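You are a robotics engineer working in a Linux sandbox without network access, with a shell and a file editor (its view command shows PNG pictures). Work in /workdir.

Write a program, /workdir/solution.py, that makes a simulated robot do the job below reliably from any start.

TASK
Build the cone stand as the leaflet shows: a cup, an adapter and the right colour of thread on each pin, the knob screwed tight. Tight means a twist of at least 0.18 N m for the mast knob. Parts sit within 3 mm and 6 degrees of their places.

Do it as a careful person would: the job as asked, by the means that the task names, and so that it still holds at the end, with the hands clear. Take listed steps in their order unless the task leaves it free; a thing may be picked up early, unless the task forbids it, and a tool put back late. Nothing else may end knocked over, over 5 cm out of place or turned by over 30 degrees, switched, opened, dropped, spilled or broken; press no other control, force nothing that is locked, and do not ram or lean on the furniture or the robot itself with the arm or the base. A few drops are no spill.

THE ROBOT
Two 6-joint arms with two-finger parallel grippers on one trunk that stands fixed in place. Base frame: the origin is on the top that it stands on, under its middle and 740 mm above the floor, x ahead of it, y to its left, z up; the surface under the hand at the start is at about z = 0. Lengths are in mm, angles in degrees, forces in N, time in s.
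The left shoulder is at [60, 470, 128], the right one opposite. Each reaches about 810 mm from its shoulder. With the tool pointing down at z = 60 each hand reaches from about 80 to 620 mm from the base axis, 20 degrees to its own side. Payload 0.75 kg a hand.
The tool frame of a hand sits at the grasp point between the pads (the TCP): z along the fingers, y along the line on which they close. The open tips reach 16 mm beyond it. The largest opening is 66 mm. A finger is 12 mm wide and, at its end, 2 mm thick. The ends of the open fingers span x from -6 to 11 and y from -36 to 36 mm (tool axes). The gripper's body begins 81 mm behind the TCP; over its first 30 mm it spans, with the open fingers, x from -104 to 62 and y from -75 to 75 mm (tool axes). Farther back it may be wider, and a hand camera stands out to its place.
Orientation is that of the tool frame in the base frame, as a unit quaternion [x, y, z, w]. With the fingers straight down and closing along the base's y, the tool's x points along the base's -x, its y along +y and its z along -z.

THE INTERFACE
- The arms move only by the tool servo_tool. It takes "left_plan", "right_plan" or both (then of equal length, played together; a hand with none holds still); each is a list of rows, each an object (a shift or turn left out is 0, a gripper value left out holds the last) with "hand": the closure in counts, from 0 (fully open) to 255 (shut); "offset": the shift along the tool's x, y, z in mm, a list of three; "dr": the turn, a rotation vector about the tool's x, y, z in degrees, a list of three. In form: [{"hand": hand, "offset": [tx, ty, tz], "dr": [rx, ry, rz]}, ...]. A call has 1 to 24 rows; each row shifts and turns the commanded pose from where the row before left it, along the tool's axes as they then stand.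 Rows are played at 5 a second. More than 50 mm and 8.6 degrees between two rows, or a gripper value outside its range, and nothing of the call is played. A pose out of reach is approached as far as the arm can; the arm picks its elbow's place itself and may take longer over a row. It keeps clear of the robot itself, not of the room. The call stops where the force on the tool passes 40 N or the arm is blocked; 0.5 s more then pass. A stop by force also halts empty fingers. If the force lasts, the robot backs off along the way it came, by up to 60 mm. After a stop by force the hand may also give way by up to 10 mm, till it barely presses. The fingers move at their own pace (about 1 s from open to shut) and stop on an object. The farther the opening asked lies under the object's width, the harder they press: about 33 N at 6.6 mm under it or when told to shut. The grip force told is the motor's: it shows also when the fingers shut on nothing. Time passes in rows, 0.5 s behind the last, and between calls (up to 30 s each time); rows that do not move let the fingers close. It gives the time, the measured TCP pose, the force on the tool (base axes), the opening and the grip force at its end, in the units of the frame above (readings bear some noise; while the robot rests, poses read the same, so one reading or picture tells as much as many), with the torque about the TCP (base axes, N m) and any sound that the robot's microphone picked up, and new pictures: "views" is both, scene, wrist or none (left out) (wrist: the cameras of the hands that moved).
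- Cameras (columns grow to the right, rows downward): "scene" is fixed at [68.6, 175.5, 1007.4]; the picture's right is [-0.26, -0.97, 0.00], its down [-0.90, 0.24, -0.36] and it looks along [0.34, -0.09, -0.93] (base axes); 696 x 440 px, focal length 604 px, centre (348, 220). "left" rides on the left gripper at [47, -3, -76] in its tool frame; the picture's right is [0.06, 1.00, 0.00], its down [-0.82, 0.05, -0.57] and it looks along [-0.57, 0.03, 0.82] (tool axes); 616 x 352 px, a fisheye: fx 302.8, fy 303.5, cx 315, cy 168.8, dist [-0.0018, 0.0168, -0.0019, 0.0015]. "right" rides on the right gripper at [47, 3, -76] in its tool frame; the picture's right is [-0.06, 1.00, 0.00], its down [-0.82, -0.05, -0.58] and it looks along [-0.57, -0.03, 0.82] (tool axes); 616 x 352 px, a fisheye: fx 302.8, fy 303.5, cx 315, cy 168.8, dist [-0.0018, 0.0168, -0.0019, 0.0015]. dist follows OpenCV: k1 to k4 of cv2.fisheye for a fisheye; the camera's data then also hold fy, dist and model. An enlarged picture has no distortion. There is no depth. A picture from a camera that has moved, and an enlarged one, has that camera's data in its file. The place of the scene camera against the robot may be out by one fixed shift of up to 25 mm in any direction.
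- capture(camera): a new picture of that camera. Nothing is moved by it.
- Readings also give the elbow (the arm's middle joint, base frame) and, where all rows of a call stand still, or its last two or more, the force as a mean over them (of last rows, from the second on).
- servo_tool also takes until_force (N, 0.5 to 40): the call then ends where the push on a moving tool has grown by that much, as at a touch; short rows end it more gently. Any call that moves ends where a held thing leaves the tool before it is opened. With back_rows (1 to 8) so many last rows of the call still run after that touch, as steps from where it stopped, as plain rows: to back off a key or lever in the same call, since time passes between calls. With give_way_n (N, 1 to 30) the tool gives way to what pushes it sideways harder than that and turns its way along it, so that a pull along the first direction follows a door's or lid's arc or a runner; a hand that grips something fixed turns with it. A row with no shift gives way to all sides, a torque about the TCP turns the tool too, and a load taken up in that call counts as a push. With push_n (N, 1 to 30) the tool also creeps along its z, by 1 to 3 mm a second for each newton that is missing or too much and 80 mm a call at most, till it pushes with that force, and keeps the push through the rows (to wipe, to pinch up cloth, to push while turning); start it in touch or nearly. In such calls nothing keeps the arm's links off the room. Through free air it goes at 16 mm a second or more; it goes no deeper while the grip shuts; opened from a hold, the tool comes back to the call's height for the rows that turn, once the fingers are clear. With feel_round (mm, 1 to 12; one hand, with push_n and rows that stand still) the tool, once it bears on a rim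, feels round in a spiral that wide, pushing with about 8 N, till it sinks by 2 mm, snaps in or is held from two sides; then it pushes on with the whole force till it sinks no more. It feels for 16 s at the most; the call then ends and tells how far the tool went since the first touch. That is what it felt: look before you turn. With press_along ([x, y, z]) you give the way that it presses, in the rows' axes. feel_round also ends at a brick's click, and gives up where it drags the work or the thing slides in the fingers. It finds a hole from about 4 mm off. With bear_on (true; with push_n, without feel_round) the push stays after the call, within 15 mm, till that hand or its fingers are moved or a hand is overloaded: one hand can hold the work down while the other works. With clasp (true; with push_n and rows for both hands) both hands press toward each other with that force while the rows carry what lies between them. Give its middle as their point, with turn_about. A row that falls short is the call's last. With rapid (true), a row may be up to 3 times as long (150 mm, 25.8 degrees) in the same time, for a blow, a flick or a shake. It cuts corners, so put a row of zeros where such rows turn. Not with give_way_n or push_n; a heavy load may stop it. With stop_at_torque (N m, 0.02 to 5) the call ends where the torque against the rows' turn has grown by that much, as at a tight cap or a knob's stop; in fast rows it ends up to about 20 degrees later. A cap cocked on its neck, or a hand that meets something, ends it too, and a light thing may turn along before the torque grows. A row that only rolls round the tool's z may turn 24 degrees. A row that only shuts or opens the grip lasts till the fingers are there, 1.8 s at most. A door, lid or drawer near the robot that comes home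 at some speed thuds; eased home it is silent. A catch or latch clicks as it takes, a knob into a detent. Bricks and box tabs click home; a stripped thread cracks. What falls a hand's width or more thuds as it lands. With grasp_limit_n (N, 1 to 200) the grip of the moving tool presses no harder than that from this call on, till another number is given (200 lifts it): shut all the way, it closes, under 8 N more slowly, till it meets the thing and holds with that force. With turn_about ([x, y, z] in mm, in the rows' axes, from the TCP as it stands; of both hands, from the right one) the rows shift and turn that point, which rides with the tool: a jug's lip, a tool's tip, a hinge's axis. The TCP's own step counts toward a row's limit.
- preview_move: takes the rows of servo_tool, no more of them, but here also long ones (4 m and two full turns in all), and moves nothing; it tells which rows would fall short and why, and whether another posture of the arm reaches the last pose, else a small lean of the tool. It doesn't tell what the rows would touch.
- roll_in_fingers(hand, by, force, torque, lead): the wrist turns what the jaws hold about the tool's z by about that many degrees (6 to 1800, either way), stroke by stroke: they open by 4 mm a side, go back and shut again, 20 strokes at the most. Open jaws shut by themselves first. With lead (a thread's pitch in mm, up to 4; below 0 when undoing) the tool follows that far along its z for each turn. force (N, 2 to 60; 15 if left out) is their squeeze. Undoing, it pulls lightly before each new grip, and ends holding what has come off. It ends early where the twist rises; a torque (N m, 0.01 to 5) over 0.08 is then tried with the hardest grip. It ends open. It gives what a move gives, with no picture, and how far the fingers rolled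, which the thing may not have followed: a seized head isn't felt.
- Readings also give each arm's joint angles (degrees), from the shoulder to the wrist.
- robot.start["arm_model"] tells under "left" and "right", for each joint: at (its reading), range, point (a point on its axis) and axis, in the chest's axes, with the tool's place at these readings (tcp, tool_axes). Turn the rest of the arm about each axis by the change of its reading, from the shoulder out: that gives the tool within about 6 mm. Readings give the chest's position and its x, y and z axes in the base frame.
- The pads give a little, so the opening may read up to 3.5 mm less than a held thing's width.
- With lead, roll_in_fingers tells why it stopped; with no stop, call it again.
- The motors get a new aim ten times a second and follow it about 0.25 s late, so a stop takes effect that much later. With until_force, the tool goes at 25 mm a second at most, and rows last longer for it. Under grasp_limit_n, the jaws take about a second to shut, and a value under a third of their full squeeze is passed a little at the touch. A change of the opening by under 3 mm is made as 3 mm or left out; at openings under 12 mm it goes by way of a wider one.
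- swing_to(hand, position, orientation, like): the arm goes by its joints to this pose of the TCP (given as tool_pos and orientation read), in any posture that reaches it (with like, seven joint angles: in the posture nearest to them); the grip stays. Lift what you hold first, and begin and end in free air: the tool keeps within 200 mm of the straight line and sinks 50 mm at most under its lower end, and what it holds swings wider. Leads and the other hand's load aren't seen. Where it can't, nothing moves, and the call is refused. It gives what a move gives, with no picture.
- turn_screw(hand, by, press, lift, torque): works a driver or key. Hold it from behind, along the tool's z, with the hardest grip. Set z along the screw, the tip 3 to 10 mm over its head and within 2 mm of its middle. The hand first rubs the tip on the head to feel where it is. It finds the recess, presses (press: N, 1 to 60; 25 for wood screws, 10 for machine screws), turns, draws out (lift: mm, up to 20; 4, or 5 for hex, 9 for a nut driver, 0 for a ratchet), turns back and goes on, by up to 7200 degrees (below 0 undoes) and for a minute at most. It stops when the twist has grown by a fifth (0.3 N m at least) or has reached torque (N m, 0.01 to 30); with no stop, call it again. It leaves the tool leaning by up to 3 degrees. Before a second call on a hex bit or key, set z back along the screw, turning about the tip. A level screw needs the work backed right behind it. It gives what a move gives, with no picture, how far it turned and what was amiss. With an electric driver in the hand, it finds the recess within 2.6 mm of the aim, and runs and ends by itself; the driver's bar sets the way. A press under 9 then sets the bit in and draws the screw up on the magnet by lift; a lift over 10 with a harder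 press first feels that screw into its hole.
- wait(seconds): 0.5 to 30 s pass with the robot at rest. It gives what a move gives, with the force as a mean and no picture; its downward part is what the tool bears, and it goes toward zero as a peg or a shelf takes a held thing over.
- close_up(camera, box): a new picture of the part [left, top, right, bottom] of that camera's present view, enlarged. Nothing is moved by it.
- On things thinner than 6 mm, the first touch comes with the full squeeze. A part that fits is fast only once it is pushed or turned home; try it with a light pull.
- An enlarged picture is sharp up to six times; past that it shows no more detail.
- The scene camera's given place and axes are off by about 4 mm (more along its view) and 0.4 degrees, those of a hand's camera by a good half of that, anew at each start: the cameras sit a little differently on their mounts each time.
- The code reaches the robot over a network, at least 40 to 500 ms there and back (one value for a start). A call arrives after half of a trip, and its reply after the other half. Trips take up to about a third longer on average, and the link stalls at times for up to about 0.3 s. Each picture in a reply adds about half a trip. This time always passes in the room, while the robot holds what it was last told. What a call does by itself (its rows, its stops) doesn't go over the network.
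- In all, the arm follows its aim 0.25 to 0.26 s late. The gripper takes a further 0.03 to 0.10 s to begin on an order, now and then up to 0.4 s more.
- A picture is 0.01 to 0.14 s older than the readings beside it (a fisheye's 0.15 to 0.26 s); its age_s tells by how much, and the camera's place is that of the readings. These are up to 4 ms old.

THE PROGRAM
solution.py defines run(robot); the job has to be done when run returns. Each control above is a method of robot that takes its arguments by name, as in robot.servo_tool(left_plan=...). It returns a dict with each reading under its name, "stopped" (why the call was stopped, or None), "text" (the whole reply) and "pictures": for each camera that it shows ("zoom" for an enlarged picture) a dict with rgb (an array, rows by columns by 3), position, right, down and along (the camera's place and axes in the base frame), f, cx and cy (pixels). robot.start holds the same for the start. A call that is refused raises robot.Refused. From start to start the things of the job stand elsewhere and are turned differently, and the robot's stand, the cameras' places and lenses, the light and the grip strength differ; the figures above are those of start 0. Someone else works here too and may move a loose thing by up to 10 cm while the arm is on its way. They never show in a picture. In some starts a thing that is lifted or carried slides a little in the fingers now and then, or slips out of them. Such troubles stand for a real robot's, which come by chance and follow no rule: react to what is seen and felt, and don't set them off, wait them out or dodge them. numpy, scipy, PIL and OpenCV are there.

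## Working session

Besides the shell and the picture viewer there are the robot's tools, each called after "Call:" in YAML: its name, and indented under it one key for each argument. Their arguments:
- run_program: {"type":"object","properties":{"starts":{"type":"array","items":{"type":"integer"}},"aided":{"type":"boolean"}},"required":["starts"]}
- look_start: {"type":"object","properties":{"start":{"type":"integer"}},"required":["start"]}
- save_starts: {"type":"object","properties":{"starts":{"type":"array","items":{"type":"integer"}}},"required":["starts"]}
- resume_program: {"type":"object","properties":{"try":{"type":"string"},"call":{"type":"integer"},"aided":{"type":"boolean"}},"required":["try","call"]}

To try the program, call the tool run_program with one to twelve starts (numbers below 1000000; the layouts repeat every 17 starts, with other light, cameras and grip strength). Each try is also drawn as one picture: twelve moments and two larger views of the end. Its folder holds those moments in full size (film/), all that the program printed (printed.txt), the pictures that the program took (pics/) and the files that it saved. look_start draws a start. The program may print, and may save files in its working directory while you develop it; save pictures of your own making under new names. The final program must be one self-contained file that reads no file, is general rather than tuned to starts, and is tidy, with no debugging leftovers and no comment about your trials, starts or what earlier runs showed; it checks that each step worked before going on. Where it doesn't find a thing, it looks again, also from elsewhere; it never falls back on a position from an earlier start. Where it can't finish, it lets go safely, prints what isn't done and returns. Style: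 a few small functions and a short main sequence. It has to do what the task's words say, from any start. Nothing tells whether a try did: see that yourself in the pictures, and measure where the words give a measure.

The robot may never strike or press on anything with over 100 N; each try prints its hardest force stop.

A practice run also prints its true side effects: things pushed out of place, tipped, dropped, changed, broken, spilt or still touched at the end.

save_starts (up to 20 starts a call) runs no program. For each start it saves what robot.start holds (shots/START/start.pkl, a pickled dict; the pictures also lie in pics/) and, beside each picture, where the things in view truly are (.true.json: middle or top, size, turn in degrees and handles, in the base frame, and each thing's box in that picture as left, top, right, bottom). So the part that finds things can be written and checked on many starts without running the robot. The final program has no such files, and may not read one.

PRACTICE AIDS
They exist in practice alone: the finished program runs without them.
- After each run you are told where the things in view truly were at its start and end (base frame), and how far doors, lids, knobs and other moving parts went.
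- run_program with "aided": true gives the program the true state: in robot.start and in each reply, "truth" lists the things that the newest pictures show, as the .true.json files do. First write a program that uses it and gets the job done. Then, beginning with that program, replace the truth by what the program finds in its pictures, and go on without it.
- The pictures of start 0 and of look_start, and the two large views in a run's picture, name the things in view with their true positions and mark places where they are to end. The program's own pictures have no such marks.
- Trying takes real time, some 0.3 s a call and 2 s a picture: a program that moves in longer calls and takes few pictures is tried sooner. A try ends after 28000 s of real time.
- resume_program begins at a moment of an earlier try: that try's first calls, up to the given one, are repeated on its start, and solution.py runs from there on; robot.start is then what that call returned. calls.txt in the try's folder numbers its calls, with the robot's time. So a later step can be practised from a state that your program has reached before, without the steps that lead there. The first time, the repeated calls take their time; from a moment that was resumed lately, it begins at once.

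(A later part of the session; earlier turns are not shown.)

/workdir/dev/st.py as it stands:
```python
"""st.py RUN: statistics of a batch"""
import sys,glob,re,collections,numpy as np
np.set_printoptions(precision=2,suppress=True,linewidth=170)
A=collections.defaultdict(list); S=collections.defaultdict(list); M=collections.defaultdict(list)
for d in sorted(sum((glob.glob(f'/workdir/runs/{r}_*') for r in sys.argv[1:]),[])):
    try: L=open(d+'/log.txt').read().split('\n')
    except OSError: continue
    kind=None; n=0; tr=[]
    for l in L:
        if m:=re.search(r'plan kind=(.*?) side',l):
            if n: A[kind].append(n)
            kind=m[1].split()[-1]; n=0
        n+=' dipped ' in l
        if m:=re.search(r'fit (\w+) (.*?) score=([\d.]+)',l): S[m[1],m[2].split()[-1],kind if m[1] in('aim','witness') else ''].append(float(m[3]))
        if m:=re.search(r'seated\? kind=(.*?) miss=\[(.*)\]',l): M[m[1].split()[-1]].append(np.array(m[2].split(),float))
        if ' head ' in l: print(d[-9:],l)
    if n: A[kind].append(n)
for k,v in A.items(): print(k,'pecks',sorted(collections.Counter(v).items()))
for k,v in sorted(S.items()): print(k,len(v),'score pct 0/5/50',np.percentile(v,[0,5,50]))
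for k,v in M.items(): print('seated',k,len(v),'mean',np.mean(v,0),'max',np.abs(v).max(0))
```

Call:
run_program:
  starts: [114,115,116,117,118,119,120,121,122,124,126,129]

```text
start 114: the program ran to its end; ended at 1287 s after 584 calls; force stops 0; side effects: none; picture: runs/028_start114/film.png
truly, at the start (base frame, mm): cone stand base middle [377.0, 100.0, 42.0], turned -90.0 degrees; spool cup middle [487.0, 305.0, 14.0], turned 90.0 degrees; cone adapter middle [322.0, 310.0, 26.0], turned 90.0 degrees; red embroidery cone middle [514.0, -180.0, 41.0], turned -160.0 degrees; spool cup middle [405.0, 305.0, 14.0], turned 90.0 degrees; cone adapter middle [254.0, 310.0, 26.0], turned 90.0 degrees; yellow embroidery cone middle [432.0, -119.0, 41.0], turned -62.0 degrees; spool cup middle [487.0, 385.0, 14.0], turned 90.0 degrees; cone adapter middle [322.0, 380.0, 26.0], turned 90.0 degrees; green embroidery cone middle [370.0, -215.0, 41.0], turned -18.0 degrees; spool cup middle [405.0, 385.0, 14.0], turned 90.0 degrees; cone adapter middle [254.0, 380.0, 26.0], turned 90.0 degrees; blue embroidery cone middle [364.0, -119.0, 41.0], turned -27.0 degrees; square mast middle [267.0, 96.0, 24.0], turned 131.0 degrees; thread guide bar middle [487.0, 100.0, 23.0], turned -90.0 degrees; mast knob middle [259.0, -162.0, 16.0], turned -5.0 degrees
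truly, at the end (base frame, mm): cone stand base middle [377.0, 100.0, 42.0], turned -90.0 degrees; spool cup middle [378.0, 152.0, 27.0], turned -163.0 degrees; cone adapter middle [378.0, 152.0, 42.0], turned 96.0 degrees; red embroidery cone middle [379.0, 214.0, 57.0], turned -43.0 degrees; spool cup middle [377.0, 214.0, 27.0], turned 76.0 degrees; cone adapter middle [378.0, 214.0, 42.0], turned 71.0 degrees; yellow embroidery cone middle [378.0, 152.0, 57.0], turned -13.0 degrees; spool cup middle [377.0, -14.0, 27.0], turned -44.0 degrees; cone adapter middle [378.0, 48.0, 42.0], turned 101.0 degrees; green embroidery cone middle [379.0, 48.0, 57.0], turned 51.0 degrees; spool cup middle [378.0, 48.0, 27.0], turned 122.0 degrees; cone adapter middle [377.0, -14.0, 42.0], turned 37.0 degrees; blue embroidery cone middle [378.0, -15.0, 57.0], turned 15.0 degrees; square mast middle [377.0, 100.0, 115.0], turned -1.0 degrees; thread guide bar middle [377.0, 100.0, 195.0], turned -93.0 degrees; mast knob middle [377.0, 100.0, 208.0], turned 165.0 degrees

start 115: the program ran to its end; ended at 1163 s after 534 calls; force stops 0; side effects: none; picture: runs/028_start115/film.png
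truly, at the start (base frame, mm): cone stand base middle [377.0, 150.0, 42.0], turned -90.0 degrees; spool cup middle [487.0, 355.0, 14.0], turned 90.0 degrees; cone adapter middle [322.0, 360.0, 26.0], turned 90.0 degrees; red embroidery cone middle [526.0, -120.0, 41.0], turned 119.0 degrees; spool cup middle [405.0, 355.0, 14.0], turned 90.0 degrees; cone adapter middle [254.0, 360.0, 26.0], turned 90.0 degrees; yellow embroidery cone middle [457.0, -55.0, 41.0], turned 90.0 degrees; spool cup middle [487.0, 435.0, 14.0], turned 90.0 degrees; cone adapter middle [322.0, 430.0, 26.0], turned 90.0 degrees; green embroidery cone middle [357.0, -167.0, 41.0], turned -95.0 degrees; spool cup middle [405.0, 435.0, 14.0], turned 90.0 degrees; cone adapter middle [254.0, 430.0, 26.0], turned 90.0 degrees; blue embroidery cone middle [367.0, -55.0, 41.0], turned 90.0 degrees; square mast middle [267.0, 146.0, 24.0], turned 134.0 degrees; thread guide bar middle [487.0, 150.0, 23.0], turned -90.0 degrees; mast knob middle [263.0, -93.0, 16.0], turned -35.0 degrees
truly, at the end (base frame, mm): cone stand base middle [377.0, 150.0, 42.0], turned -90.0 degrees; spool cup middle [378.0, 202.0, 27.0], turned -1.0 degrees; cone adapter middle [377.0, 264.0, 42.0], turned 131.0 degrees; red embroidery cone middle [378.0, 263.0, 57.0], turned -105.0 degrees; spool cup middle [377.0, 264.0, 27.0], turned 14.0 degrees; cone adapter middle [378.0, 202.0, 42.0], turned 108.0 degrees; yellow embroidery cone middle [379.0, 201.0, 57.0], turned 148.0 degrees; spool cup middle [377.0, 99.0, 27.0], turned -46.0 degrees; cone adapter middle [378.0, 98.0, 42.0], turned 29.0 degrees; green embroidery cone middle [379.0, 98.0, 57.0], turned -15.0 degrees; spool cup middle [377.0, 36.0, 27.0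], turned -46.0 degrees; cone adapter middle [378.0, 36.0, 42.0], turned 95.0 degrees; blue embroidery cone middle [378.0, 36.0, 57.0], turned 85.0 degrees; square mast middle [377.0, 150.0, 115.0], turned 0.0 degrees; thread guide bar middle [377.0, 150.0, 196.0], turned -93.0 degrees; mast knob middle [537.0, 46.0, 15.0], turned -6.0 degrees
Gave up, as the knob lies where no hand can take it. Not done: knob

start 116: the program ran to its end; ended at 1582 s after 862 calls; force stops 0; side effects: none; picture: runs/028_start116/film.png
truly, at the start (base frame, mm): cone stand base middle [377.0, 150.0, 42.0], turned -90.0 degrees; spool cup middle [487.0, 355.0, 14.0], turned 90.0 degrees; cone adapter middle [322.0, 360.0, 26.0], turned 90.0 degrees; red embroidery cone middle [489.0, -165.0, 41.0], turned 34.0 degrees; spool cup middle [405.0, 355.0, 14.0], turned 90.0 degrees; cone adapter middle [254.0, 360.0, 26.0], turned 90.0 degrees; yellow embroidery cone middle [487.0, -59.0, 41.0], turned -177.0 degrees; spool cup middle [487.0, 435.0, 14.0], turned 90.0 degrees; cone adapter middle [322.0, 430.0, 26.0], turned 90.0 degrees; green embroidery cone middle [372.0, -168.0, 41.0], turned 175.0 degrees; spool cup middle [405.0, 435.0, 14.0], turned 90.0 degrees; cone adapter middle [254.0, 430.0, 26.0], turned 90.0 degrees; blue embroidery cone middle [367.0, -55.0, 41.0], turned 90.0 degrees; square mast middle [267.0, 146.0, 24.0], turned 137.0 degrees; thread guide bar middle [487.0, 150.0, 23.0], turned -90.0 degrees; mast knob middle [191.0, 46.0, 13.0], turned 102.0 degrees
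truly, at the end (base frame, mm): cone stand base middle [378.0, 151.0, 42.0], turned -90.0 degrees; spool cup middle [379.0, 203.0, 27.0], turned 88.0 degrees; cone adapter middle [378.0, 264.0, 42.0], turned 89.0 degrees; red embroidery cone middle [378.0, 265.0, 57.0], turned 133.0 degrees; spool cup middle [378.0, 265.0, 27.0], turned -14.0 degrees; cone adapter middle [378.0, 37.0, 42.0], turned 96.0 degrees; yellow embroidery cone middle [380.0, 202.0, 57.0], turned -143.0 degrees; spool cup middle [378.0, 37.0, 27.0], turned -45.0 degrees; cone adapter middle [379.0, 99.0, 42.0], turned 31.0 degrees; green embroidery cone middle [379.0, 99.0, 57.0], turned -140.0 degrees; spool cup middle [378.0, 99.0, 27.0], turned 120.0 degrees; cone adapter middle [379.0, 203.0, 42.0], turned 53.0 degrees; blue embroidery cone middle [378.0, 37.0, 57.0], turned 90.0 degrees; square mast middle [378.0, 151.0, 115.0], turned -1.0 degrees; thread guide bar middle [378.0, 151.0, 195.0], turned -90.0 degrees; mast knob middle [378.0, 151.0, 208.0], turned 178.0 degrees

start 117: the program ran to its end; ended at 2128 s after 1161 calls; force stops 0; side effects: none; picture: runs/028_start117/film.png
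truly, at the start (base frame, mm): cone stand base middle [377.0, 50.0, 42.0], turned -90.0 degrees; spool cup middle [487.0, 255.0, 14.0], turned 90.0 degrees; cone adapter middle [322.0, 260.0, 26.0], turned 90.0 degrees; red embroidery cone middle [463.0, -246.0, 41.0], turned 128.0 degrees; spool cup middle [405.0, 255.0, 14.0], turned 90.0 degrees; cone adapter middle [254.0, 260.0, 26.0], turned 90.0 degrees; yellow embroidery cone middle [457.0, -155.0, 41.0], turned 90.0 degrees; spool cup middle [487.0, 335.0, 14.0], turned 90.0 degrees; cone adapter middle [322.0, 330.0, 26.0], turned 90.0 degrees; green embroidery cone middle [367.0, -233.0, 41.0], turned 90.0 degrees; spool cup middle [405.0, 335.0, 14.0], turned 90.0 degrees; cone adapter middle [254.0, 330.0, 26.0], turned 90.0 degrees; blue embroidery cone middle [367.0, -155.0, 41.0], turned 90.0 degrees; square mast middle [267.0, 46.0, 24.0], turned 130.0 degrees; thread guide bar middle [487.0, 50.0, 23.0], turned -90.0 degrees; mast knob middle [213.0, -87.0, 16.0], turned 170.0 degrees
truly, at the end (base frame, mm): cone stand base middle [377.0, 50.0, 42.0], turned -90.0 degrees; spool cup middle [377.0, 101.0, 27.0], turned 179.0 degrees; cone adapter middle [377.0, -65.0, 42.0], turned 75.0 degrees; red embroidery cone middle [378.0, 163.0, 57.0], turned -155.0 degrees; spool cup middle [377.0, 163.0, 27.0], turned 134.0 degrees; cone adapter middle [377.0, 163.0, 42.0], turned 64.0 degrees; yellow embroidery cone middle [377.0, 101.0, 57.0], turned -165.0 degrees; spool cup middle [377.0, -64.0, 27.0], turned -15.0 degrees; cone adapter middle [377.0, 102.0, 42.0], turned 138.0 degrees; green embroidery cone middle [377.0, -3.0, 57.0], turned -176.0 degrees; spool cup middle [377.0, -3.0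, 27.0], turned 120.0 degrees; cone adapter middle [377.0, -3.0, 42.0], turned 96.0 degrees; blue embroidery cone middle [377.0, -65.0, 57.0], turned 164.0 degrees; square mast middle [377.0, 50.0, 115.0], turned 0.0 degrees; thread guide bar middle [377.0, 50.0, 196.0], turned -90.0 degrees; mast knob middle [170.0, 62.0, 8.0], turned 124.0 degrees
Gave up, as the knob cannot be brought within reach. Not done: knob

start 118: the program ran to its end; ended at 1208 s after 645 calls; force stops 0; side effects: none; picture: runs/028_start118/film.png
truly, at the start (base frame, mm): cone stand base middle [377.0, 150.0, 42.0], turned -90.0 degrees; spool cup middle [487.0, 355.0, 14.0], turned 90.0 degrees; cone adapter middle [322.0, 360.0, 26.0], turned 90.0 degrees; red embroidery cone middle [482.0, -141.0, 41.0], turned 150.0 degrees; spool cup middle [405.0, 355.0, 14.0], turned 90.0 degrees; cone adapter middle [254.0, 360.0, 26.0], turned 90.0 degrees; yellow embroidery cone middle [428.0, -59.0, 41.0], turned -171.0 degrees; spool cup middle [487.0, 435.0, 14.0], turned 90.0 degrees; cone adapter middle [322.0, 430.0, 26.0], turned 90.0 degrees; green embroidery cone middle [367.0, -133.0, 41.0], turned 90.0 degrees; spool cup middle [405.0, 435.0, 14.0], turned 90.0 degrees; cone adapter middle [254.0, 430.0, 26.0], turned 90.0 degrees; blue embroidery cone middle [367.0, -55.0, 41.0], turned 90.0 degrees; square mast middle [267.0, 146.0, 24.0], turned 129.0 degrees; thread guide bar middle [487.0, 150.0, 23.0], turned -90.0 degrees; mast knob middle [219.0, -11.0, 16.0], turned -12.0 degrees
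truly, at the end (base frame, mm): cone stand base middle [378.0, 150.0, 42.0], turned -90.0 degrees; spool cup middle [377.0, 98.0, 27.0], turned -179.0 degrees; cone adapter middle [378.0, 98.0, 42.0], turned 115.0 degrees; red embroidery cone middle [377.0, 264.0, 57.0], turned -150.0 degrees; spool cup middle [377.0, 36.0, 27.0], turned -14.0 degrees; cone adapter middle [378.0, 36.0, 42.0], turned 111.0 degrees; yellow embroidery cone middle [378.0, 201.0, 57.0], turned -158.0 degrees; spool cup middle [377.0, 264.0, 27.0], turned 151.0 degrees; cone adapter middle [378.0, 201.0, 42.0], turned -28.0 degrees; green embroidery cone middle [378.0, 97.0, 57.0], turned 106.0 degrees; spool cup middle [377.0, 202.0, 27.0], turned -49.0 degrees; cone adapter middle [377.0, 264.0, 42.0], turned 133.0 degrees; blue embroidery cone middle [378.0, 34.0, 57.0], turned 112.0 degrees; square mast middle [378.0, 150.0, 115.0], turned -1.0 degrees; thread guide bar middle [377.0, 150.0, 195.0], turned -91.0 degrees; mast knob middle [378.0, 150.0, 208.0], turned -115.0 degrees

start 119: the program ran to its end; ended at 1418 s after 692 calls; force stops 0; side effects: none; picture: runs/028_start119/film.png
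truly, at the start (base frame, mm): cone stand base middle [377.0, 150.0, 42.0], turned -90.0 degrees; spool cup middle [487.0, 355.0, 14.0], turned 90.0 degrees; cone adapter middle [322.0, 360.0, 26.0], turned 90.0 degrees; red embroidery cone middle [495.0, -225.0, 17.0], turned 168.0 degrees; spool cup middle [405.0, 355.0, 14.0], turned 90.0 degrees; cone adapter middle [254.0, 360.0, 26.0], turned 90.0 degrees; yellow embroidery cone middle [434.0, -40.0, 41.0], turned -78.0 degrees; spool cup middle [487.0, 435.0, 14.0], turned 90.0 degrees; cone adapter middle [322.0, 430.0, 26.0], turned 90.0 degrees; green embroidery cone middle [369.0, -119.0, 41.0], turned -89.0 degrees; spool cup middle [405.0, 435.0, 14.0], turned 90.0 degrees; cone adapter middle [254.0, 430.0, 26.0], turned 90.0 degrees; blue embroidery cone middle [367.0, -55.0, 41.0], turned 90.0 degrees; square mast middle [267.0, 146.0, 24.0], turned 127.0 degrees; thread guide bar middle [487.0, 150.0, 23.0], turned -90.0 degrees; mast knob middle [297.0, -79.0, 16.0], turned 25.0 degrees
truly, at the end (base frame, mm): cone stand base middle [378.0, 150.0, 42.0], turned -90.0 degrees; spool cup middle [378.0, 202.0, 27.0], turned -165.0 degrees; cone adapter middle [378.0, 264.0, 42.0], turned 124.0 degrees; red embroidery cone middle [378.0, 263.0, 57.0], turned 179.0 degrees; spool cup middle [377.0, 264.0, 27.0], turned 1.0 degrees; cone adapter middle [378.0, 202.0, 42.0], turned 73.0 degrees; yellow embroidery cone middle [379.0, 202.0, 57.0], turned -73.0 degrees; spool cup middle [378.0, 36.0, 27.0], turned -44.0 degrees; cone adapter middle [378.0, 98.0, 42.0], turned 48.0 degrees; green embroidery cone middle [379.0, 97.0, 57.0], turned -54.0 degrees; spool cup middle [378.0, 98.0, 27.0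], turned -30.0 degrees; cone adapter middle [378.0, 36.0, 42.0], turned 96.0 degrees; blue embroidery cone middle [378.0, 35.0, 57.0], turned 95.0 degrees; square mast middle [377.0, 150.0, 115.0], turned -1.0 degrees; thread guide bar middle [378.0, 150.0, 195.0], turned -92.0 degrees; mast knob middle [378.0, 150.0, 208.0], turned -7.0 degrees

start 120: the program ran to its end; ended at 1345 s after 701 calls; force stops 0; side effects: none; picture: runs/028_start120/film.png
truly, at the start (base frame, mm): cone stand base middle [377.0, 150.0, 42.0], turned -90.0 degrees; spool cup middle [487.0, 355.0, 14.0], turned 90.0 degrees; cone adapter middle [322.0, 360.0, 26.0], turned 90.0 degrees; red embroidery cone middle [589.0, -136.0, 17.0], turned 97.0 degrees; spool cup middle [405.0, 355.0, 14.0], turned 90.0 degrees; cone adapter middle [254.0, 360.0, 26.0], turned 90.0 degrees; yellow embroidery cone middle [438.0, -68.0, 41.0], turned -166.0 degrees; spool cup middle [487.0, 435.0, 14.0], turned 90.0 degrees; cone adapter middle [322.0, 430.0, 26.0], turned 90.0 degrees; green embroidery cone middle [367.0, -133.0, 41.0], turned 90.0 degrees; spool cup middle [405.0, 435.0, 14.0], turned 90.0 degrees; cone adapter middle [254.0, 430.0, 26.0], turned 90.0 degrees; blue embroidery cone middle [367.0, -55.0, 41.0], turned 90.0 degrees; square mast middle [267.0, 146.0, 24.0], turned 126.0 degrees; thread guide bar middle [487.0, 150.0, 23.0], turned -90.0 degrees; mast knob middle [296.0, -104.0, 16.0], turned -129.0 degrees
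truly, at the end (base frame, mm): cone stand base middle [378.0, 150.0, 42.0], turned -90.0 degrees; spool cup middle [378.0, 202.0, 27.0], turned -1.0 degrees; cone adapter middle [378.0, 264.0, 42.0], turned 124.0 degrees; red embroidery cone middle [379.0, 264.0, 57.0], turned 125.0 degrees; spool cup middle [378.0, 264.0, 27.0], turned 15.0 degrees; cone adapter middle [378.0, 202.0, 42.0], turned 89.0 degrees; yellow embroidery cone middle [378.0, 202.0, 57.0], turned -101.0 degrees; spool cup middle [378.0, 98.0, 27.0], turned -30.0 degrees; cone adapter middle [378.0, 98.0, 42.0], turned 115.0 degrees; green embroidery cone middle [378.0, 98.0, 57.0], turned 89.0 degrees; spool cup middle [378.0, 36.0, 27.0], turned -45.0 degrees; cone adapter middle [378.0, 36.0, 42.0], turned 101.0 degrees; blue embroidery cone middle [378.0, 36.0, 57.0], turned 88.0 degrees; square mast middle [378.0, 150.0, 115.0], turned -2.0 degrees; thread guide bar middle [378.0, 150.0, 195.0], turned -92.0 degrees; mast knob middle [378.0, 150.0, 208.0], turned -104.0 degrees

start 121: the program ran to its end; ended at 1950 s after 852 calls; force stops 0; side effects: none; picture: runs/028_start121/film.png
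truly, at the start (base frame, mm): cone stand base middle [377.0, 150.0, 42.0], turned -90.0 degrees; spool cup middle [487.0, 355.0, 14.0], turned 90.0 degrees; cone adapter middle [322.0, 360.0, 26.0], turned 90.0 degrees; red embroidery cone middle [595.0, -131.0, 17.0], turned 67.0 degrees; spool cup middle [405.0, 355.0, 14.0], turned 90.0 degrees; cone adapter middle [254.0, 360.0, 26.0], turned 90.0 degrees; yellow embroidery cone middle [458.0, -30.0, 41.0], turned -56.0 degrees; spool cup middle [487.0, 435.0, 14.0], turned 90.0 degrees; cone adapter middle [322.0, 430.0, 26.0], turned 90.0 degrees; green embroidery cone middle [367.0, -133.0, 41.0], turned 90.0 degrees; spool cup middle [405.0, 435.0, 14.0], turned 90.0 degrees; cone adapter middle [254.0, 430.0, 26.0], turned 90.0 degrees; blue embroidery cone middle [367.0, -55.0, 41.0], turned 90.0 degrees; square mast middle [267.0, 146.0, 24.0], turned 129.0 degrees; thread guide bar middle [487.0, 150.0, 23.0], turned -90.0 degrees; mast knob middle [268.0, -92.0, 16.0], turned 66.0 degrees
truly, at the end (base frame, mm): cone stand base middle [378.0, 150.0, 42.0], turned -90.0 degrees; spool cup middle [378.0, 202.0, 27.0], turned 0.0 degrees; cone adapter middle [378.0, 263.0, 42.0], turned 124.0 degrees; red embroidery cone middle [379.0, 263.0, 57.0], turned 160.0 degrees; spool cup middle [377.0, 263.0, 27.0], turned -18.0 degrees; cone adapter middle [378.0, 202.0, 42.0], turned 69.0 degrees; yellow embroidery cone middle [379.0, 201.0, 57.0], turned -59.0 degrees; spool cup middle [378.0, 98.0, 27.0], turned -30.0 degrees; cone adapter middle [378.0, 98.0, 42.0], turned 87.0 degrees; green embroidery cone middle [378.0, 98.0, 57.0], turned 90.0 degrees; spool cup middle [377.0, 36.0, 27.0],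 turned 119.0 degrees; cone adapter middle [377.0, 36.0, 42.0], turned 15.0 degrees; blue embroidery cone middle [377.0, 37.0, 57.0], turned 87.0 degrees; square mast middle [377.0, 150.0, 115.0], turned -2.0 degrees; thread guide bar middle [378.0, 149.0, 195.0], turned -91.0 degrees; mast knob middle [377.0, 150.0, 208.0], turned 97.0 degrees

start 122: the program ran to its end; ended at 1131 s after 556 calls; force stops 0; side effects: none; picture: runs/028_start122/film.png
truly, at the start (base frame, mm): cone stand base middle [377.0, 150.0, 42.0], turned -90.0 degrees; spool cup middle [487.0, 355.0, 14.0], turned 90.0 degrees; cone adapter middle [337.0, 328.0, 26.0], turned 69.0 degrees; red embroidery cone middle [470.0, -137.0, 41.0], turned 106.0 degrees; spool cup middle [405.0, 355.0, 14.0], turned 90.0 degrees; cone adapter middle [254.0, 360.0, 26.0], turned 90.0 degrees; yellow embroidery cone middle [494.0, -50.0, 41.0], turned -152.0 degrees; spool cup middle [487.0, 435.0, 14.0], turned 90.0 degrees; cone adapter middle [322.0, 430.0, 26.0], turned 90.0 degrees; green embroidery cone middle [374.0, -120.0, 41.0], turned -105.0 degrees; spool cup middle [405.0, 435.0, 14.0], turned 90.0 degrees; cone adapter middle [254.0, 430.0, 26.0], turned 90.0 degrees; blue embroidery cone middle [367.0, -55.0, 41.0], turned 90.0 degrees; square mast middle [267.0, 146.0, 24.0], turned 134.0 degrees; thread guide bar middle [487.0, 150.0, 23.0], turned -90.0 degrees; mast knob middle [213.0, 39.0, 16.0], turned 178.0 degrees
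truly, at the end (base frame, mm): cone stand base middle [377.0, 150.0, 42.0], turned -90.0 degrees; spool cup middle [377.0, 202.0, 27.0], turned -165.0 degrees; cone adapter middle [377.0, 264.0, 42.0], turned 95.0 degrees; red embroidery cone middle [378.0, 264.0, 57.0], turned -150.0 degrees; spool cup middle [377.0, 264.0, 27.0], turned 165.0 degrees; cone adapter middle [378.0, 202.0, 42.0], turned 91.0 degrees; yellow embroidery cone middle [378.0, 201.0, 57.0], turned -123.0 degrees; spool cup middle [377.0, 36.0, 27.0], turned -45.0 degrees; cone adapter middle [377.0, 36.0, 42.0], turned 29.0 degrees; green embroidery cone middle [379.0, 98.0, 57.0], turned -92.0 degrees; spool cup middle [377.0, 99.0, 27.0], turned -30.0 degrees; cone adapter middle [377.0, 98.0, 42.0], turned 112.0 degrees; blue embroidery cone middle [376.0, 36.0, 57.0], turned 100.0 degrees; square mast middle [377.0, 150.0, 115.0], turned -1.0 degrees; thread guide bar middle [377.0, 150.0, 195.0], turned -92.0 degrees; mast knob middle [377.0, 150.0, 208.0], turned 66.0 degrees

start 124: the program ran to its end; ended at 2003 s after 883 calls; force stops 0; side effects: none; picture: runs/028_start124/film.png
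truly, at the start (base frame, mm): cone stand base middle [377.0, 150.0, 42.0], turned -90.0 degrees; spool cup middle [487.0, 355.0, 14.0], turned 90.0 degrees; cone adapter middle [322.0, 360.0, 26.0], turned 90.0 degrees; red embroidery cone middle [594.0, -142.0, 17.0], turned -86.0 degrees; spool cup middle [405.0, 355.0, 14.0], turned 90.0 degrees; cone adapter middle [254.0, 360.0, 26.0], turned 90.0 degrees; yellow embroidery cone middle [457.0, -55.0, 41.0], turned 90.0 degrees; spool cup middle [487.0, 435.0, 14.0], turned 90.0 degrees; cone adapter middle [322.0, 430.0, 26.0], turned 90.0 degrees; green embroidery cone middle [388.0, -254.0, 33.0], turned -53.0 degrees; spool cup middle [405.0, 435.0, 14.0], turned 90.0 degrees; cone adapter middle [254.0, 430.0, 26.0], turned 90.0 degrees; blue embroidery cone middle [367.0, -55.0, 41.0], turned 90.0 degrees; square mast middle [267.0, 146.0, 24.0], turned 134.0 degrees; thread guide bar middle [487.0, 150.0, 23.0], turned -90.0 degrees; mast knob middle [244.0, -64.0, 16.0], turned -122.0 degrees
truly, at the end (base frame, mm): cone stand base middle [377.0, 150.0, 42.0], turned -90.0 degrees; cone adapter middle [378.0, 264.0, 42.0], turned 129.0 degrees; red embroidery cone middle [378.0, 264.0, 57.0], turned -84.0 degrees; spool cup middle [377.0, 264.0, 27.0], turned 1.0 degrees; cone adapter middle [378.0, 202.0, 42.0], turned 84.0 degrees; yellow embroidery cone middle [378.0, 201.0, 57.0], turned 126.0 degrees; spool cup middle [377.0, 36.0, 27.0], turned -44.0 degrees; cone adapter middle [377.0, 98.0, 42.0], turned 134.0 degrees; green embroidery cone middle [378.0, 97.0, 57.0], turned 39.0 degrees; spool cup middle [378.0, 98.0, 27.0], turned -44.0 degrees; cone adapter middle [377.0, 36.0,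 42.0], turned -127.0 degrees; blue embroidery cone middle [378.0, 35.0, 57.0], turned 104.0 degrees; square mast middle [377.0, 150.0, 115.0], turned -1.0 degrees; thread guide bar middle [377.0, 150.0, 195.0], turned -92.0 degrees; mast knob middle [377.0, 150.0, 208.0], turned 75.0 degrees; red napkin middle [287.0, 572.0, 22.0], its own corners [[207.0, 659.0, 4.0], [227.0, 491.0, 21.0], [373.0, 495.0, 6.0], [367.0, 652.0, 4.0]], 40% lying open

start 126: the program ran to its end; ended at 1413 s after 726 calls; force stops 0; side effects: none; picture: runs/028_start126/film.png
truly, at the start (base frame, mm): cone stand base middle [377.0, 150.0, 42.0], turned -90.0 degrees; spool cup middle [487.0, 355.0, 14.0], turned 90.0 degrees; cone adapter middle [322.0, 360.0, 26.0], turned 90.0 degrees; red embroidery cone middle [582.0, -193.0, 17.0], turned -121.0 degrees; spool cup middle [405.0, 355.0, 14.0], turned 90.0 degrees; cone adapter middle [254.0, 360.0, 26.0], turned 90.0 degrees; yellow embroidery cone middle [434.0, -52.0, 41.0], turned -118.0 degrees; spool cup middle [487.0, 435.0, 14.0], turned 90.0 degrees; cone adapter middle [322.0, 430.0, 26.0], turned 90.0 degrees; green embroidery cone middle [367.0, -133.0, 41.0], turned 90.0 degrees; spool cup middle [405.0, 435.0, 14.0], turned 90.0 degrees; cone adapter middle [254.0, 430.0, 26.0], turned 90.0 degrees; blue embroidery cone middle [367.0, -55.0, 41.0], turned 90.0 degrees; square mast middle [267.0, 146.0, 24.0], turned 126.0 degrees; thread guide bar middle [487.0, 150.0, 23.0], turned -90.0 degrees; mast knob middle [263.0, 0.0, 16.0], turned -140.0 degrees
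truly, at the end (base frame, mm): cone stand base middle [378.0, 150.0, 42.0], turned -90.0 degrees; spool cup middle [378.0, 201.0, 27.0], turned 0.0 degrees; cone adapter middle [378.0, 263.0, 42.0], turned 112.0 degrees; red embroidery cone middle [379.0, 263.0, 57.0], turned 121.0 degrees; spool cup middle [378.0, 263.0, 27.0], turned 60.0 degrees; cone adapter middle [378.0, 35.0, 42.0], turned 53.0 degrees; yellow embroidery cone middle [379.0, 202.0, 57.0], turned -99.0 degrees; spool cup middle [378.0, 35.0, 27.0], turned -45.0 degrees; cone adapter middle [378.0, 202.0, 42.0], turned 44.0 degrees; green embroidery cone middle [379.0, 97.0, 57.0], turned 106.0 degrees; spool cup middle [377.0, 98.0, 27.0], turned -30.0 degrees; cone adapter middle [378.0, 97.0, 42.0], turned 113.0 degrees; blue embroidery cone middle [378.0, 35.0, 57.0], turned 96.0 degrees; square mast middle [378.0, 150.0, 115.0], turned -1.0 degrees; thread guide bar middle [378.0, 150.0, 195.0], turned -91.0 degrees; mast knob middle [378.0, 150.0, 208.0], turned 140.0 degrees

start 129: the program ran to its end; ended at 2176 s after 1002 calls; force stops 0; side effects: none; picture: runs/028_start129/film.png
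truly, at the start (base frame, mm): cone stand base middle [397.0, 154.0, 42.0], turned 80.0 degrees; spool cup middle [487.0, 355.0, 14.0], turned 90.0 degrees; cone adapter middle [322.0, 360.0, 26.0], turned 90.0 degrees; red embroidery cone middle [590.0, -107.0, 17.0], turned -109.0 degrees; spool cup middle [405.0, 355.0, 14.0], turned 90.0 degrees; cone adapter middle [254.0, 360.0, 26.0], turned 90.0 degrees; yellow embroidery cone middle [457.0, -55.0, 41.0], turned 90.0 degrees; spool cup middle [487.0, 435.0, 14.0], turned 90.0 degrees; cone adapter middle [322.0, 430.0, 26.0], turned 90.0 degrees; green embroidery cone middle [376.0, -126.0, 41.0], turned 123.0 degrees; spool cup middle [405.0, 435.0, 14.0], turned 90.0 degrees; cone adapter middle [254.0, 430.0, 26.0], turned 90.0 degrees; blue embroidery cone middle [367.0, -55.0, 41.0], turned 90.0 degrees; square mast middle [267.0, 146.0, 24.0], turned 167.0 degrees; thread guide bar middle [487.0, 150.0, 23.0], turned -90.0 degrees; mast knob middle [281.0, 5.0, 16.0], turned 30.0 degrees
truly, at the end (base frame, mm): cone stand base middle [397.0, 154.0, 42.0], turned 80.0 degrees; spool cup middle [388.0, 103.0, 27.0], turned -175.0 degrees; cone adapter middle [377.0, 41.0, 42.0], turned 65.0 degrees; red embroidery cone middle [377.0, 41.0, 57.0], turned 178.0 degrees; spool cup middle [407.0, 205.0, 27.0], turned 5.0 degrees; cone adapter middle [388.0, 102.0, 42.0], turned 65.0 degrees; yellow embroidery cone middle [388.0, 101.0, 57.0], turned 112.0 degrees; spool cup middle [417.0, 266.0, 27.0], turned -40.0 degrees; cone adapter middle [418.0, 266.0, 42.0], turned -62.0 degrees; green embroidery cone middle [408.0, 205.0, 57.0], turned 160.0 degrees; spool cup middle [377.0, 41.0, 27.0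], turned 110.0 degrees; cone adapter middle [407.0, 205.0, 42.0], turned 54.0 degrees; blue embroidery cone middle [419.0, 266.0, 57.0], turned 122.0 degrees; square mast middle [397.0, 154.0, 115.0], turned -13.0 degrees; thread guide bar middle [398.0, 154.0, 195.0], turned -102.0 degrees; mast knob middle [397.0, 154.0, 208.0], turned -104.0 degrees
```

```bash
cd /workdir; grep "TROUBLE\|refound\|stopped" runs/028_*/log.txt | grep -v "torque against" | sed 's/runs.028_start//; s/.log.txt//' | cut -c1-170; cd dev; python3 st.py 028
```

```text
114:44 TROUBLE what=the cup is not where it was
114:51 refound kind=cup middle=[379.6  314.18  13.35] z=[-0.02  0.01  1.  ]
114:530   [servo_tool stopped: stopped in row 12 (left hand): the torque grew by the amount asked; the commanded pose is now the measured one]
115:491 TROUBLE what=the knob has come off
115:514 refound kind=knob middle=[346.39 282.36   8.86] z=[ 0.07 -0.97  0.22]
115:514 TROUBLE what=the knob lies where no hand can take it
115:516 TROUBLE what=the knob lies where no hand can take it
115:518 TROUBLE what=the knob lies where no hand can take it
115:520 TROUBLE what=the knob lies where no hand can take it
115:522 TROUBLE what=the knob lies where no hand can take it
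115:524 TROUBLE what=the knob lies where no hand can take it
115:526 TROUBLE what=the knob lies where no hand can take it
116:66 TROUBLE what=the cup is not where it was
116:73 refound kind=cup middle=[407.03 373.47  12.87] z=[-0.02  0.01  1.  ]
116:171   [servo_tool stopped: stopped in row 5 (left hand): the held thing left the tool; the commanded pose is now the measured one]
116:171 TROUBLE what=a move was stopped: stopped in row 5 (left hand): the held thing left the tool; the commanded pose is now the measured one
116:181 refound kind=adapter middle=[255.87 433.52  24.62] z=[-0.01  0.    1.  ]
116:347 TROUBLE what=a part did not stay where it was put
116:356 refound kind=green cone middle=[170.09 -36.89  32.92] z=[-0.    0.01  1.  ]
116:690   [servo_tool stopped: stopped in row 15 (left hand): the torque grew by the amount asked; the commanded pose is now the measured one]
116:723   [servo_tool stopped: stopped in row 2 (left hand): the held thing left the tool; the commanded pose is now the measured one]
116:745 TROUBLE what=the knob has come off
116:771   [servo_tool stopped: stopped in row 3 (left hand): the torque grew by the amount asked; the commanded pose is now the measured one]
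116:805   [servo_tool stopped: stopped in row 1 (left hand): the held thing left the tool; the commanded pose is now the measured one]
116:824   [servo_tool stopped: stopped in row 3 (left hand): the torque grew by the amount asked; the commanded pose is now the measured one]
117:647 TROUBLE what=the knob cannot be brought within reach
117:716 TROUBLE what=the knob cannot be brought within reach
117:790 TROUBLE what=the knob cannot be brought within reach
117:867 TROUBLE what=the knob cannot be brought within reach
117:939 TROUBLE what=the knob cannot be brought within reach
117:1006 TROUBLE what=the knob cannot be brought within reach
117:1075 TROUBLE what=the knob cannot be brought within reach
117:1153 TROUBLE what=the knob cannot be brought within reach
118:76 TROUBLE what=the fingers did not get the cup
118:86 refound kind=cup middle=[434.8  447.91  13.92] z=[-0.01 -0.01  1.  ]
118:579   [servo_tool stopped: stopped in row 10 (left hand): the torque grew by the amount asked; the commanded pose is now the measured one]
119:488 TROUBLE what=the mast does not go home
119:651   [servo_tool stopped: stopped in row 12 (left hand): the torque grew by the amount asked; the commanded pose is now the measured one]
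120:415 TROUBLE what=the socket or the mast is not where it was
120:445 TROUBLE what=the socket or the mast is not where it was
120:476 TROUBLE what=the socket or the mast is not where it was
120:644   [servo_tool stopped: stopped in row 10 (left hand): the torque grew by the amount asked; the commanded pose is now the measured one]
121:62   [servo_tool stopped: stopped in row 8 (left hand): the held thing left the tool; the commanded pose is now the measured one]
121:62 TROUBLE what=a move was stopped: stopped in row 8 (left hand): the held thing left the tool; the commanded pose is now the measured one
121:64   [swing_to stopped: stopped (left hand): the held thing left the tool; the commanded pose is now the measured one]
121:73 TROUBLE what=a part did not stay where it was put
121:80 refound kind=cup middle=[368.41 257.67  26.21] z=[-0.02  0.02  1.  ]
121:221 TROUBLE what=the adapter is not where it was
121:228 refound kind=adapter middle=[288.38 359.64  25.59] z=[-0.01  0.01  1.  ]
121:266   [servo_tool stopped: stopped in row 7 (left hand): the held thing left the tool; the commanded pose is now the measured one]
121:266 TROUBLE what=a move was stopped: stopped in row 7 (left hand): the held thing left the tool; the commanded pose is now the measured one
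121:276 refound kind=adapter middle=[335.29 344.31  25.57] z=[-0.  0.  1.]
121:585 TROUBLE what=the mast does not go home
121:801   [servo_tool stopped: stopped in row 9 (left hand): the torque grew by the amount asked; the commanded pose is now the measured one]
122:509   [servo_tool stopped: stopped in row 21 (left hand): the held thing left the tool; the commanded pose is now the measured one]
124:208   [servo_tool stopped: stopped in row 6 (left hand): the held thing left the tool; the commanded pose is now the measured one]
124:208 TROUBLE what=a move was stopped: stopped in row 6 (left hand): the held thing left the tool; the commanded pose is now the measured one
124:218 refound kind=adapter middle=[329.91 354.9   17.04] z=[ 0.34 -0.94 -0.05]
124:261 TROUBLE what=the adapter is not where it was
124:268 refound kind=adapter middle=[171.78 -66.74  17.92] z=[-0.    0.01  1.  ]
124:358 TROUBLE what=the red cone is not where it was
124:365 refound kind=red cone middle=[169.02 -64.8   34.12] z=[0.01 0.   1.  ]
124:495   [servo_tool stopped: stopped in row 6 (left hand): the held thing left the tool; the commanded pose is now the measured one]
124:495 TROUBLE what=a move was stopped: stopped in row 6 (left hand): the held thing left the tool; the commanded pose is now the measured one
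124:505 refound kind=mast middle=[269.46 151.7   24.01] z=[ 0.02 -1.   -0.  ]
124:521 TROUBLE what=the socket or the mast is not where it was
124:550 TROUBLE what=the socket or the mast is not where it was
124:579 TROUBLE what=the socket or the mast is not where it was
124:608 TROUBLE what=the socket or the mast is not where it was
124:637 TROUBLE what=the socket or the mast is not where it was
124:758 TROUBLE what=the knob is not where it was
124:765 refound kind=knob middle=[249.38 -60.61  15.29] z=[-0.01  0.    1.  ]
124:831   [servo_tool stopped: stopped in row 14 (left hand): the torque grew by the amount asked; the commanded pose is now the measured one]
126:498 TROUBLE what=the mast does not go home
126:674   [servo_tool stopped: stopped in row 11 (left hand): the torque grew by the amount asked; the commanded pose is now the measured one]
129:53   [servo_tool stopped: stopped in row 7 (left hand): the held thing left the tool; the commanded pose is now the measured one]
129:53 TROUBLE what=a move was stopped: stopped in row 7 (left hand): the held thing left the tool; the commanded pose is now the measured one
129:63 refound kind=cup middle=[406.92 438.62  12.38] z=[-0.01 -0.    1.  ]
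129:255   [servo_tool stopped: stopped in row 12 (left hand): the held thing left the tool; the commanded pose is now the measured one]
129:255 TROUBLE what=a move was stopped: stopped in row 12 (left hand): the held thing left the tool; the commanded pose is now the measured one
129:270 refound kind=adapter middle=[430.85 337.1   17.19] z=[ 0.99 -0.14 -0.09]
129:338 TROUBLE what=the adapter cannot be brought within reach
129:409 TROUBLE what=the adapter cannot be brought within reach
129:479 TROUBLE what=the adapter cannot be brought within reach
129:507   [servo_tool stopped: stopped in row 8 (left hand): the held thing left the tool; the commanded pose is now the measured one]
129:507 TROUBLE what=a move was stopped: stopped in row 8 (left hand): the held thing left the tool; the commanded pose is now the measured one
129:517 refound kind=adapter middle=[193.02  89.06   9.04] z=[-0.74 -0.66 -0.09]
129:793 TROUBLE what=the socket or the mast is not where it was
129:948   [servo_tool stopped: stopped in row 15 (left hand): the torque grew by the amount asked; the commanded pose is now the measured one]
_start114 577 head score=0.60 lift=-0.10 skew=-2.46
_start116 854 head score=0.62 lift=-0.29 skew=-0.39
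_start118 637 head score=0.65 lift=0.05 skew=-0.17
_start119 684 head score=0.68 lift=-0.18 skew=-1.37
_start120 694 head score=0.66 lift=-0.11 skew=-1.53
_start121 845 head score=0.74 lift=-0.10 skew=-1.24
_start122 548 head score=0.65 lift=0.01 skew=-2.10
_start124 873 head score=0.30 lift=0.47 skew=-0.19
_start124 876 head score=0.70 lift=-0.25 skew=-1.48
_start126 718 head score=0.69 lift=-0.14 skew=-0.95
_start129 994 head score=0.70 lift=-0.16 skew=-1.49
cup pecks [(1, 48)]
adapter pecks [(1, 48)]
cone pecks [(1, 48)]
mast pecks [(1, 13), (6, 3)]
bar pecks [(1, 7), (2, 2), (3, 2), (4, 1)]
knob pecks [(1, 10), (6, 1)]
('aim', 'base', 'adapter') 48 score pct 0/5/50 [0.77 0.84 0.91]
('aim', 'base', 'cone') 48 score pct 0/5/50 [0.76 0.81 0.93]
('aim', 'base', 'cup') 49 score pct 0/5/50 [0.82 0.85 0.91]
('check_head', 'bar', '') 11 score pct 0/5/50 [0.63 0.73 0.91]
('check_head', 'knob', '') 11 score pct 0/5/50 [0.3  0.45 0.66]
('detect', 'cone', '') 3 score pct 0/5/50 [0.63 0.63 0.67]
('detect', 'cup', '') 2 score pct 0/5/50 [0.61 0.61 0.63]
('detect', 'knob', '') 4 score pct 0/5/50 [0.35 0.38 0.55]
('detect', 'mast', '') 2 score pct 0/5/50 [0.64 0.65 0.73]
('gauge', 'adapter', '') 66 score pct 0/5/50 [0.48 0.68 0.87]
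('gauge', 'bar', '') 21 score pct 0/5/50 [0.78 0.8  0.83]
('gauge', 'cone', '') 77 score pct 0/5/50 [0.   0.31 0.82]
('gauge', 'cup', '') 51 score pct 0/5/50 [0.   0.68 0.74]
('gauge', 'knob', '') 57 score pct 0/5/50 [0.27 0.69 0.81]
('gauge', 'mast', '') 52 score pct 0/5/50 [0.67 0.69 0.75]
('seated', 'adapter', '') 51 score pct 0/5/50 [0.06 0.45 0.87]
('seated', 'bar', '') 12 score pct 0/5/50 [0.88 0.88 0.92]
('seated', 'cone', '') 48 score pct 0/5/50 [0.78 0.87 0.9 ]
('seated', 'cup', '') 48 score pct 0/5/50 [0.81 0.82 0.87]
('seated', 'knob', '') 4 score pct 0/5/50 [0.09 0.1  0.19]
('seated', 'mast', '') 12 score pct 0/5/50 [0.71 0.76 0.86]
('sight', 'adapter', '') 89 score pct 0/5/50 [0.   0.83 0.91]
('sight', 'bar', '') 12 score pct 0/5/50 [0.93 0.94 0.95]
('sight', 'cone', '') 101 score pct 0/5/50 [0.34 0.78 0.9 ]
('sight', 'cup', '') 54 score pct 0/5/50 [0.   0.59 0.89]
('sight', 'knob', '') 90 score pct 0/5/50 [0.16 0.77 0.83]
('sight', 'mast', '') 37 score pct 0/5/50 [0.87 0.89 0.93]
('witness', 'None', 'mast') 76 score pct 0/5/50 [0.   0.24 0.82]
('witness', 'bar', 'bar') 21 score pct 0/5/50 [0.32 0.52 0.76]
('witness', 'knob', 'knob') 16 score pct 0/5/50 [0.36 0.41 0.51]
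('witness', 'mast', 'bar') 42 score pct 0/5/50 [0.56 0.63 0.76]
('witness', 'mast', 'knob') 32 score pct 0/5/50 [0.41 0.44 0.77]
('witness', 'mast', 'mast') 31 score pct 0/5/50 [0.46 0.48 0.56]
seated cup 48 mean [ 0.16  0.04 -0.04 -0.1  -0.11  0.  ] max [0.84 0.85 1.06 0.31 0.4  0.  ]
seated adapter 48 mean [ 0.16 -0.01  0.32 -0.14 -0.24  0.  ] max [0.99 0.76 0.84 0.34 0.47 0.5 ]
seated cone 48 mean [ 0.76 -0.27  0.78 -0.08 -0.19 -0.11] max [1.91 1.75 1.28 0.3  0.39 0.87]
seated mast 12 mean [-3.66  0.13 -0.16  0.01  1.27 -0.45] max [4.97 1.82 1.51 0.27 2.29 2.03]
seated bar 12 mean [ 0.36 -0.49  0.65  0.32  0.04 -0.  ] max [1.39 1.28 1.01 0.49 0.37 0.28]
seated knob 1 mean [ 0.28  1.08 -0.71  0.18 -0.39  0.01] max [0.28 1.08 0.71 0.18 0.39 0.01]
```

```bash
cd /workdir; grep "tightened" runs/028_*/log.txt | sed 's/runs.028_start//; s/.log.txt//' | cut -c1-330; grep -c deeper runs/028_*/log.txt
```

```text
114:564 tightened twists=[0.13 0.14 0.14 0.15 0.16 0.21 0.11 0.15 0.21 0.18 0.22 0.22 0.23 0.21 0.13 0.22 0.2  0.27 0.27 0.23 0.3  0.27 0.29] friction=0.07 heard=None
116:734 tightened twists=[ 0.11  0.13  0.14  0.2   0.13  0.19  0.17  0.2   0.2   0.2   0.2   0.21  0.21  0.21  0.19  0.17  0.01  0.09  0.21 -0.06 -0.05 -0.16 -0.01  0.02  0.1  -0.02 -0.02  0.01 -0.03 -0.04  0.01 -0.01 -0.02
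116:812 tightened twists=[ 0.19  0.13  0.15  0.17  0.23  0.2   0.19  0.17  0.23  0.19  0.21  0.2   0.25  0.21  0.21  0.16  0.23  0.23  0.2   0.14  0.16  0.25  0.02  0.16  0.    0.1  -0.01  0.03 -0.05  0.    0.01  0.01  0.03
116:841 tightened twists=[0.19 0.12 0.17 0.13 0.06 0.15 0.24 0.28 0.22 0.3  0.33] friction=0.04 heard=None
118:624 tightened twists=[0.04 0.06 0.09 0.13 0.13 0.1  0.07 0.13 0.11 0.13 0.15 0.12 0.15 0.17 0.14 0.15 0.17 0.21 0.18 0.18 0.19 0.19 0.21 0.22 0.2  0.22 0.15 0.16 0.22 0.26 0.26 0.29 0.28] friction=0.05 heard=None
119:671 tightened twists=[0.14 0.18 0.14 0.14 0.17 0.2  0.18 0.26 0.18 0.22 0.27 0.25 0.26 0.25 0.28 0.31] friction=0.05 heard=None
120:681 tightened twists=[0.07 0.1  0.11 0.14 0.13 0.11 0.13 0.11 0.13 0.13 0.15 0.14 0.15 0.16 0.18 0.16 0.22 0.24 0.2  0.21 0.25 0.26 0.25 0.26 0.28 0.3 ] friction=0.05 heard=None
121:832 tightened twists=[0.05 0.08 0.1  0.09 0.1  0.13 0.16 0.11 0.14 0.16 0.18 0.18 0.17 0.19 0.17 0.21 0.18 0.19 0.23 0.25 0.28 0.27 0.26 0.29] friction=0.04 heard=None
122:535 tightened twists=[-0.02  0.03  0.02  0.07  0.08  0.14  0.15  0.2   0.21  0.18  0.24  0.24  0.3   0.31] friction=0.05 heard=None
124:860 tightened twists=[0.16 0.14 0.16 0.17 0.14 0.16 0.16 0.15 0.19 0.22 0.22 0.14 0.14 0.13 0.11 0.15 0.22 0.22 0.22 0.22 0.29 0.28 0.21 0.3 ] friction=0.06 heard=None
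126:705 tightened twists=[0.16 0.15 0.13 0.17 0.18 0.13 0.15 0.17 0.11 0.09 0.2  0.2  0.25 0.22 0.21 0.28 0.27 0.26 0.25 0.28 0.3 ] friction=0.07 heard=None
129:981 tightened twists=[0.12 0.11 0.12 0.11 0.13 0.12 0.16 0.17 0.2  0.2  0.22 0.15 0.14 0.17 0.17 0.23 0.19 0.18 0.19 0.26 0.21 0.19 0.25 0.21 0.21 0.29 0.26 0.26 0.3 ] friction=0.04 heard=None
runs/028_start114/log.txt:1
runs/028_start115/log.txt:1
runs/028_start116/log.txt:5
runs/028_start117/log.txt:5
runs/028_start118/log.txt:1
runs/028_start119/log.txt:7
runs/028_start120/log.txt:0
runs/028_start121/log.txt:9
runs/028_start122/log.txt:1
runs/028_start124/log.txt:2
runs/028_start126/log.txt:6
runs/028_start129/log.txt:0
```

```bash
cd /workdir; sed -n '/plan kind=knob/,$p' runs/028_start115/log.txt | cut -c1-200
```

```text
432 plan kind=knob side=right cost=6.01 grasp=[ -0.   0.  20.   0. 180.   0.] start=[ 245.64 -102.09    7.55   -0.55    0.12  105.59] end=[230.   0.   8.   0.   0.  75.]
435   fit sight knob score=0.86 tries=2 moved=[-0.02 -0.28 -0.52  0.27  0.08  0.02]
441 shut miss=[ 0.38 -1.09  0.12 -0.12 -0.18  0.06] width=24.60 force=17.30
444   fit gauge knob score=0.77 tries=10 moved=[ 2.92  0.84 -0.41  0.43 -0.1  -0.07]
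450   fit sight knob score=0.86 tries=2 moved=[-0.02  1.78 -0.14  0.28 -0.2  -0.06]
450 plan kind=knob side=left cost=4.73 grasp=[ -0.   0.  20.   0. 180.   0.] start=[230.07  -0.03   7.12   0.21  -0.23 -74.84] end=[364.31 139.02 200.    -0.    -0.   -91.16]
455   fit sight knob score=0.83 tries=2 moved=[ 0.04  0.03 -0.54 -0.91  0.01 -0.03]
460 shut miss=[ 0.88 -0.97 -0.58  0.04 -0.18 -0.1 ] width=24.60 force=18.00
463   fit gauge knob score=0.81 tries=2 moved=[ 0.23  0.18 -0.9  -0.06 -0.68  0.01]
468   fit witness mast score=0.79 tries=10 moved=[-0.04 -0.04 -0.37 -0.01 -0.01  0.35]
468   fit witness mast score=0.69 tries=10 moved=[ 1.15 -0.29 -0.1   0.   -0.01 -0.48]
468   fit witness knob score=0.46 tries=10 moved=[-1.63 -0.09  1.15  3.08 -0.65  0.01]
472 trimmed at=[-0.56 -0.26 11.48] steps=[ 0.06 -0.03]
473 dipped at=[0.68 1.62 0.76] force=[ 1.2 -0.3  7. ]
474 deeper at=[ 0.4   1.06 -1.73] force=[0.1 0.4 7.1]
491 TROUBLE what=the knob has come off
502   fit seated knob score=0.22 tries=10 moved=[ 3.02  1.1  -0.44  0.24  1.15 -0.01]
507   fit seated knob score=0.09 tries=10 moved=[ 0.11 -0.19  1.68 -0.75 -0.59 -0.01]
509   fit seated knob score=0.16 tries=10 moved=[ 2.79  0.26  2.54 -0.17  1.38 -0.01]
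514   fit detect knob score=0.57 tries=10 moved=[ 0.6  -0.59  0.15  0.13 -1.25 -1.96]
514 detect kind=knob place=[524.  36.] score=0.57 middle=[525.5   30.7   12.78] z=[-1.    0.06 -0.03]
514   fit detect knob score=0.60 tries=10 moved=[  4.61  -2.04  -9.79 -11.88   0.03   3.18]
514 detect kind=knob place=[347. 288.] score=0.60 middle=[346.39 282.36   8.86] z=[ 0.07 -0.97  0.22]
514 detect kind=knob place=[188. -42.] score=0.29 middle=[188.48 -47.71  13.29] z=[ 1.    0.   -0.09]
514   fit detect knob score=0.35 tries=10 moved=[-0.02 -0.23  0.22 -1.11 -0.3   0.  ]
514 detect kind=knob place=[434. 267.] score=0.35 middle=[436.18 275.96  16.46] z=[-0.01  0.03  1.  ]
514   fit detect knob score=0.53 tries=10 moved=[10.61  0.85 -0.78  0.62  7.79  4.43]
514 detect kind=knob place=[194. 327.] score=0.53 middle=[205.26 329.13  11.23] z=[ 0.99 -0.01 -0.13]
514 refound kind=knob middle=[346.39 282.36   8.86] z=[ 0.07 -0.97  0.22]
514 TROUBLE what=the knob lies where no hand can take it
516 TROUBLE what=the knob lies where no hand can take it
518 TROUBLE what=the knob lies where no hand can take it
520 TROUBLE what=the knob lies where no hand can take it
522 TROUBLE what=the knob lies where no hand can take it
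524 TROUBLE what=the knob lies where no hand can take it
526 TROUBLE what=the knob lies where no hand can take it
```

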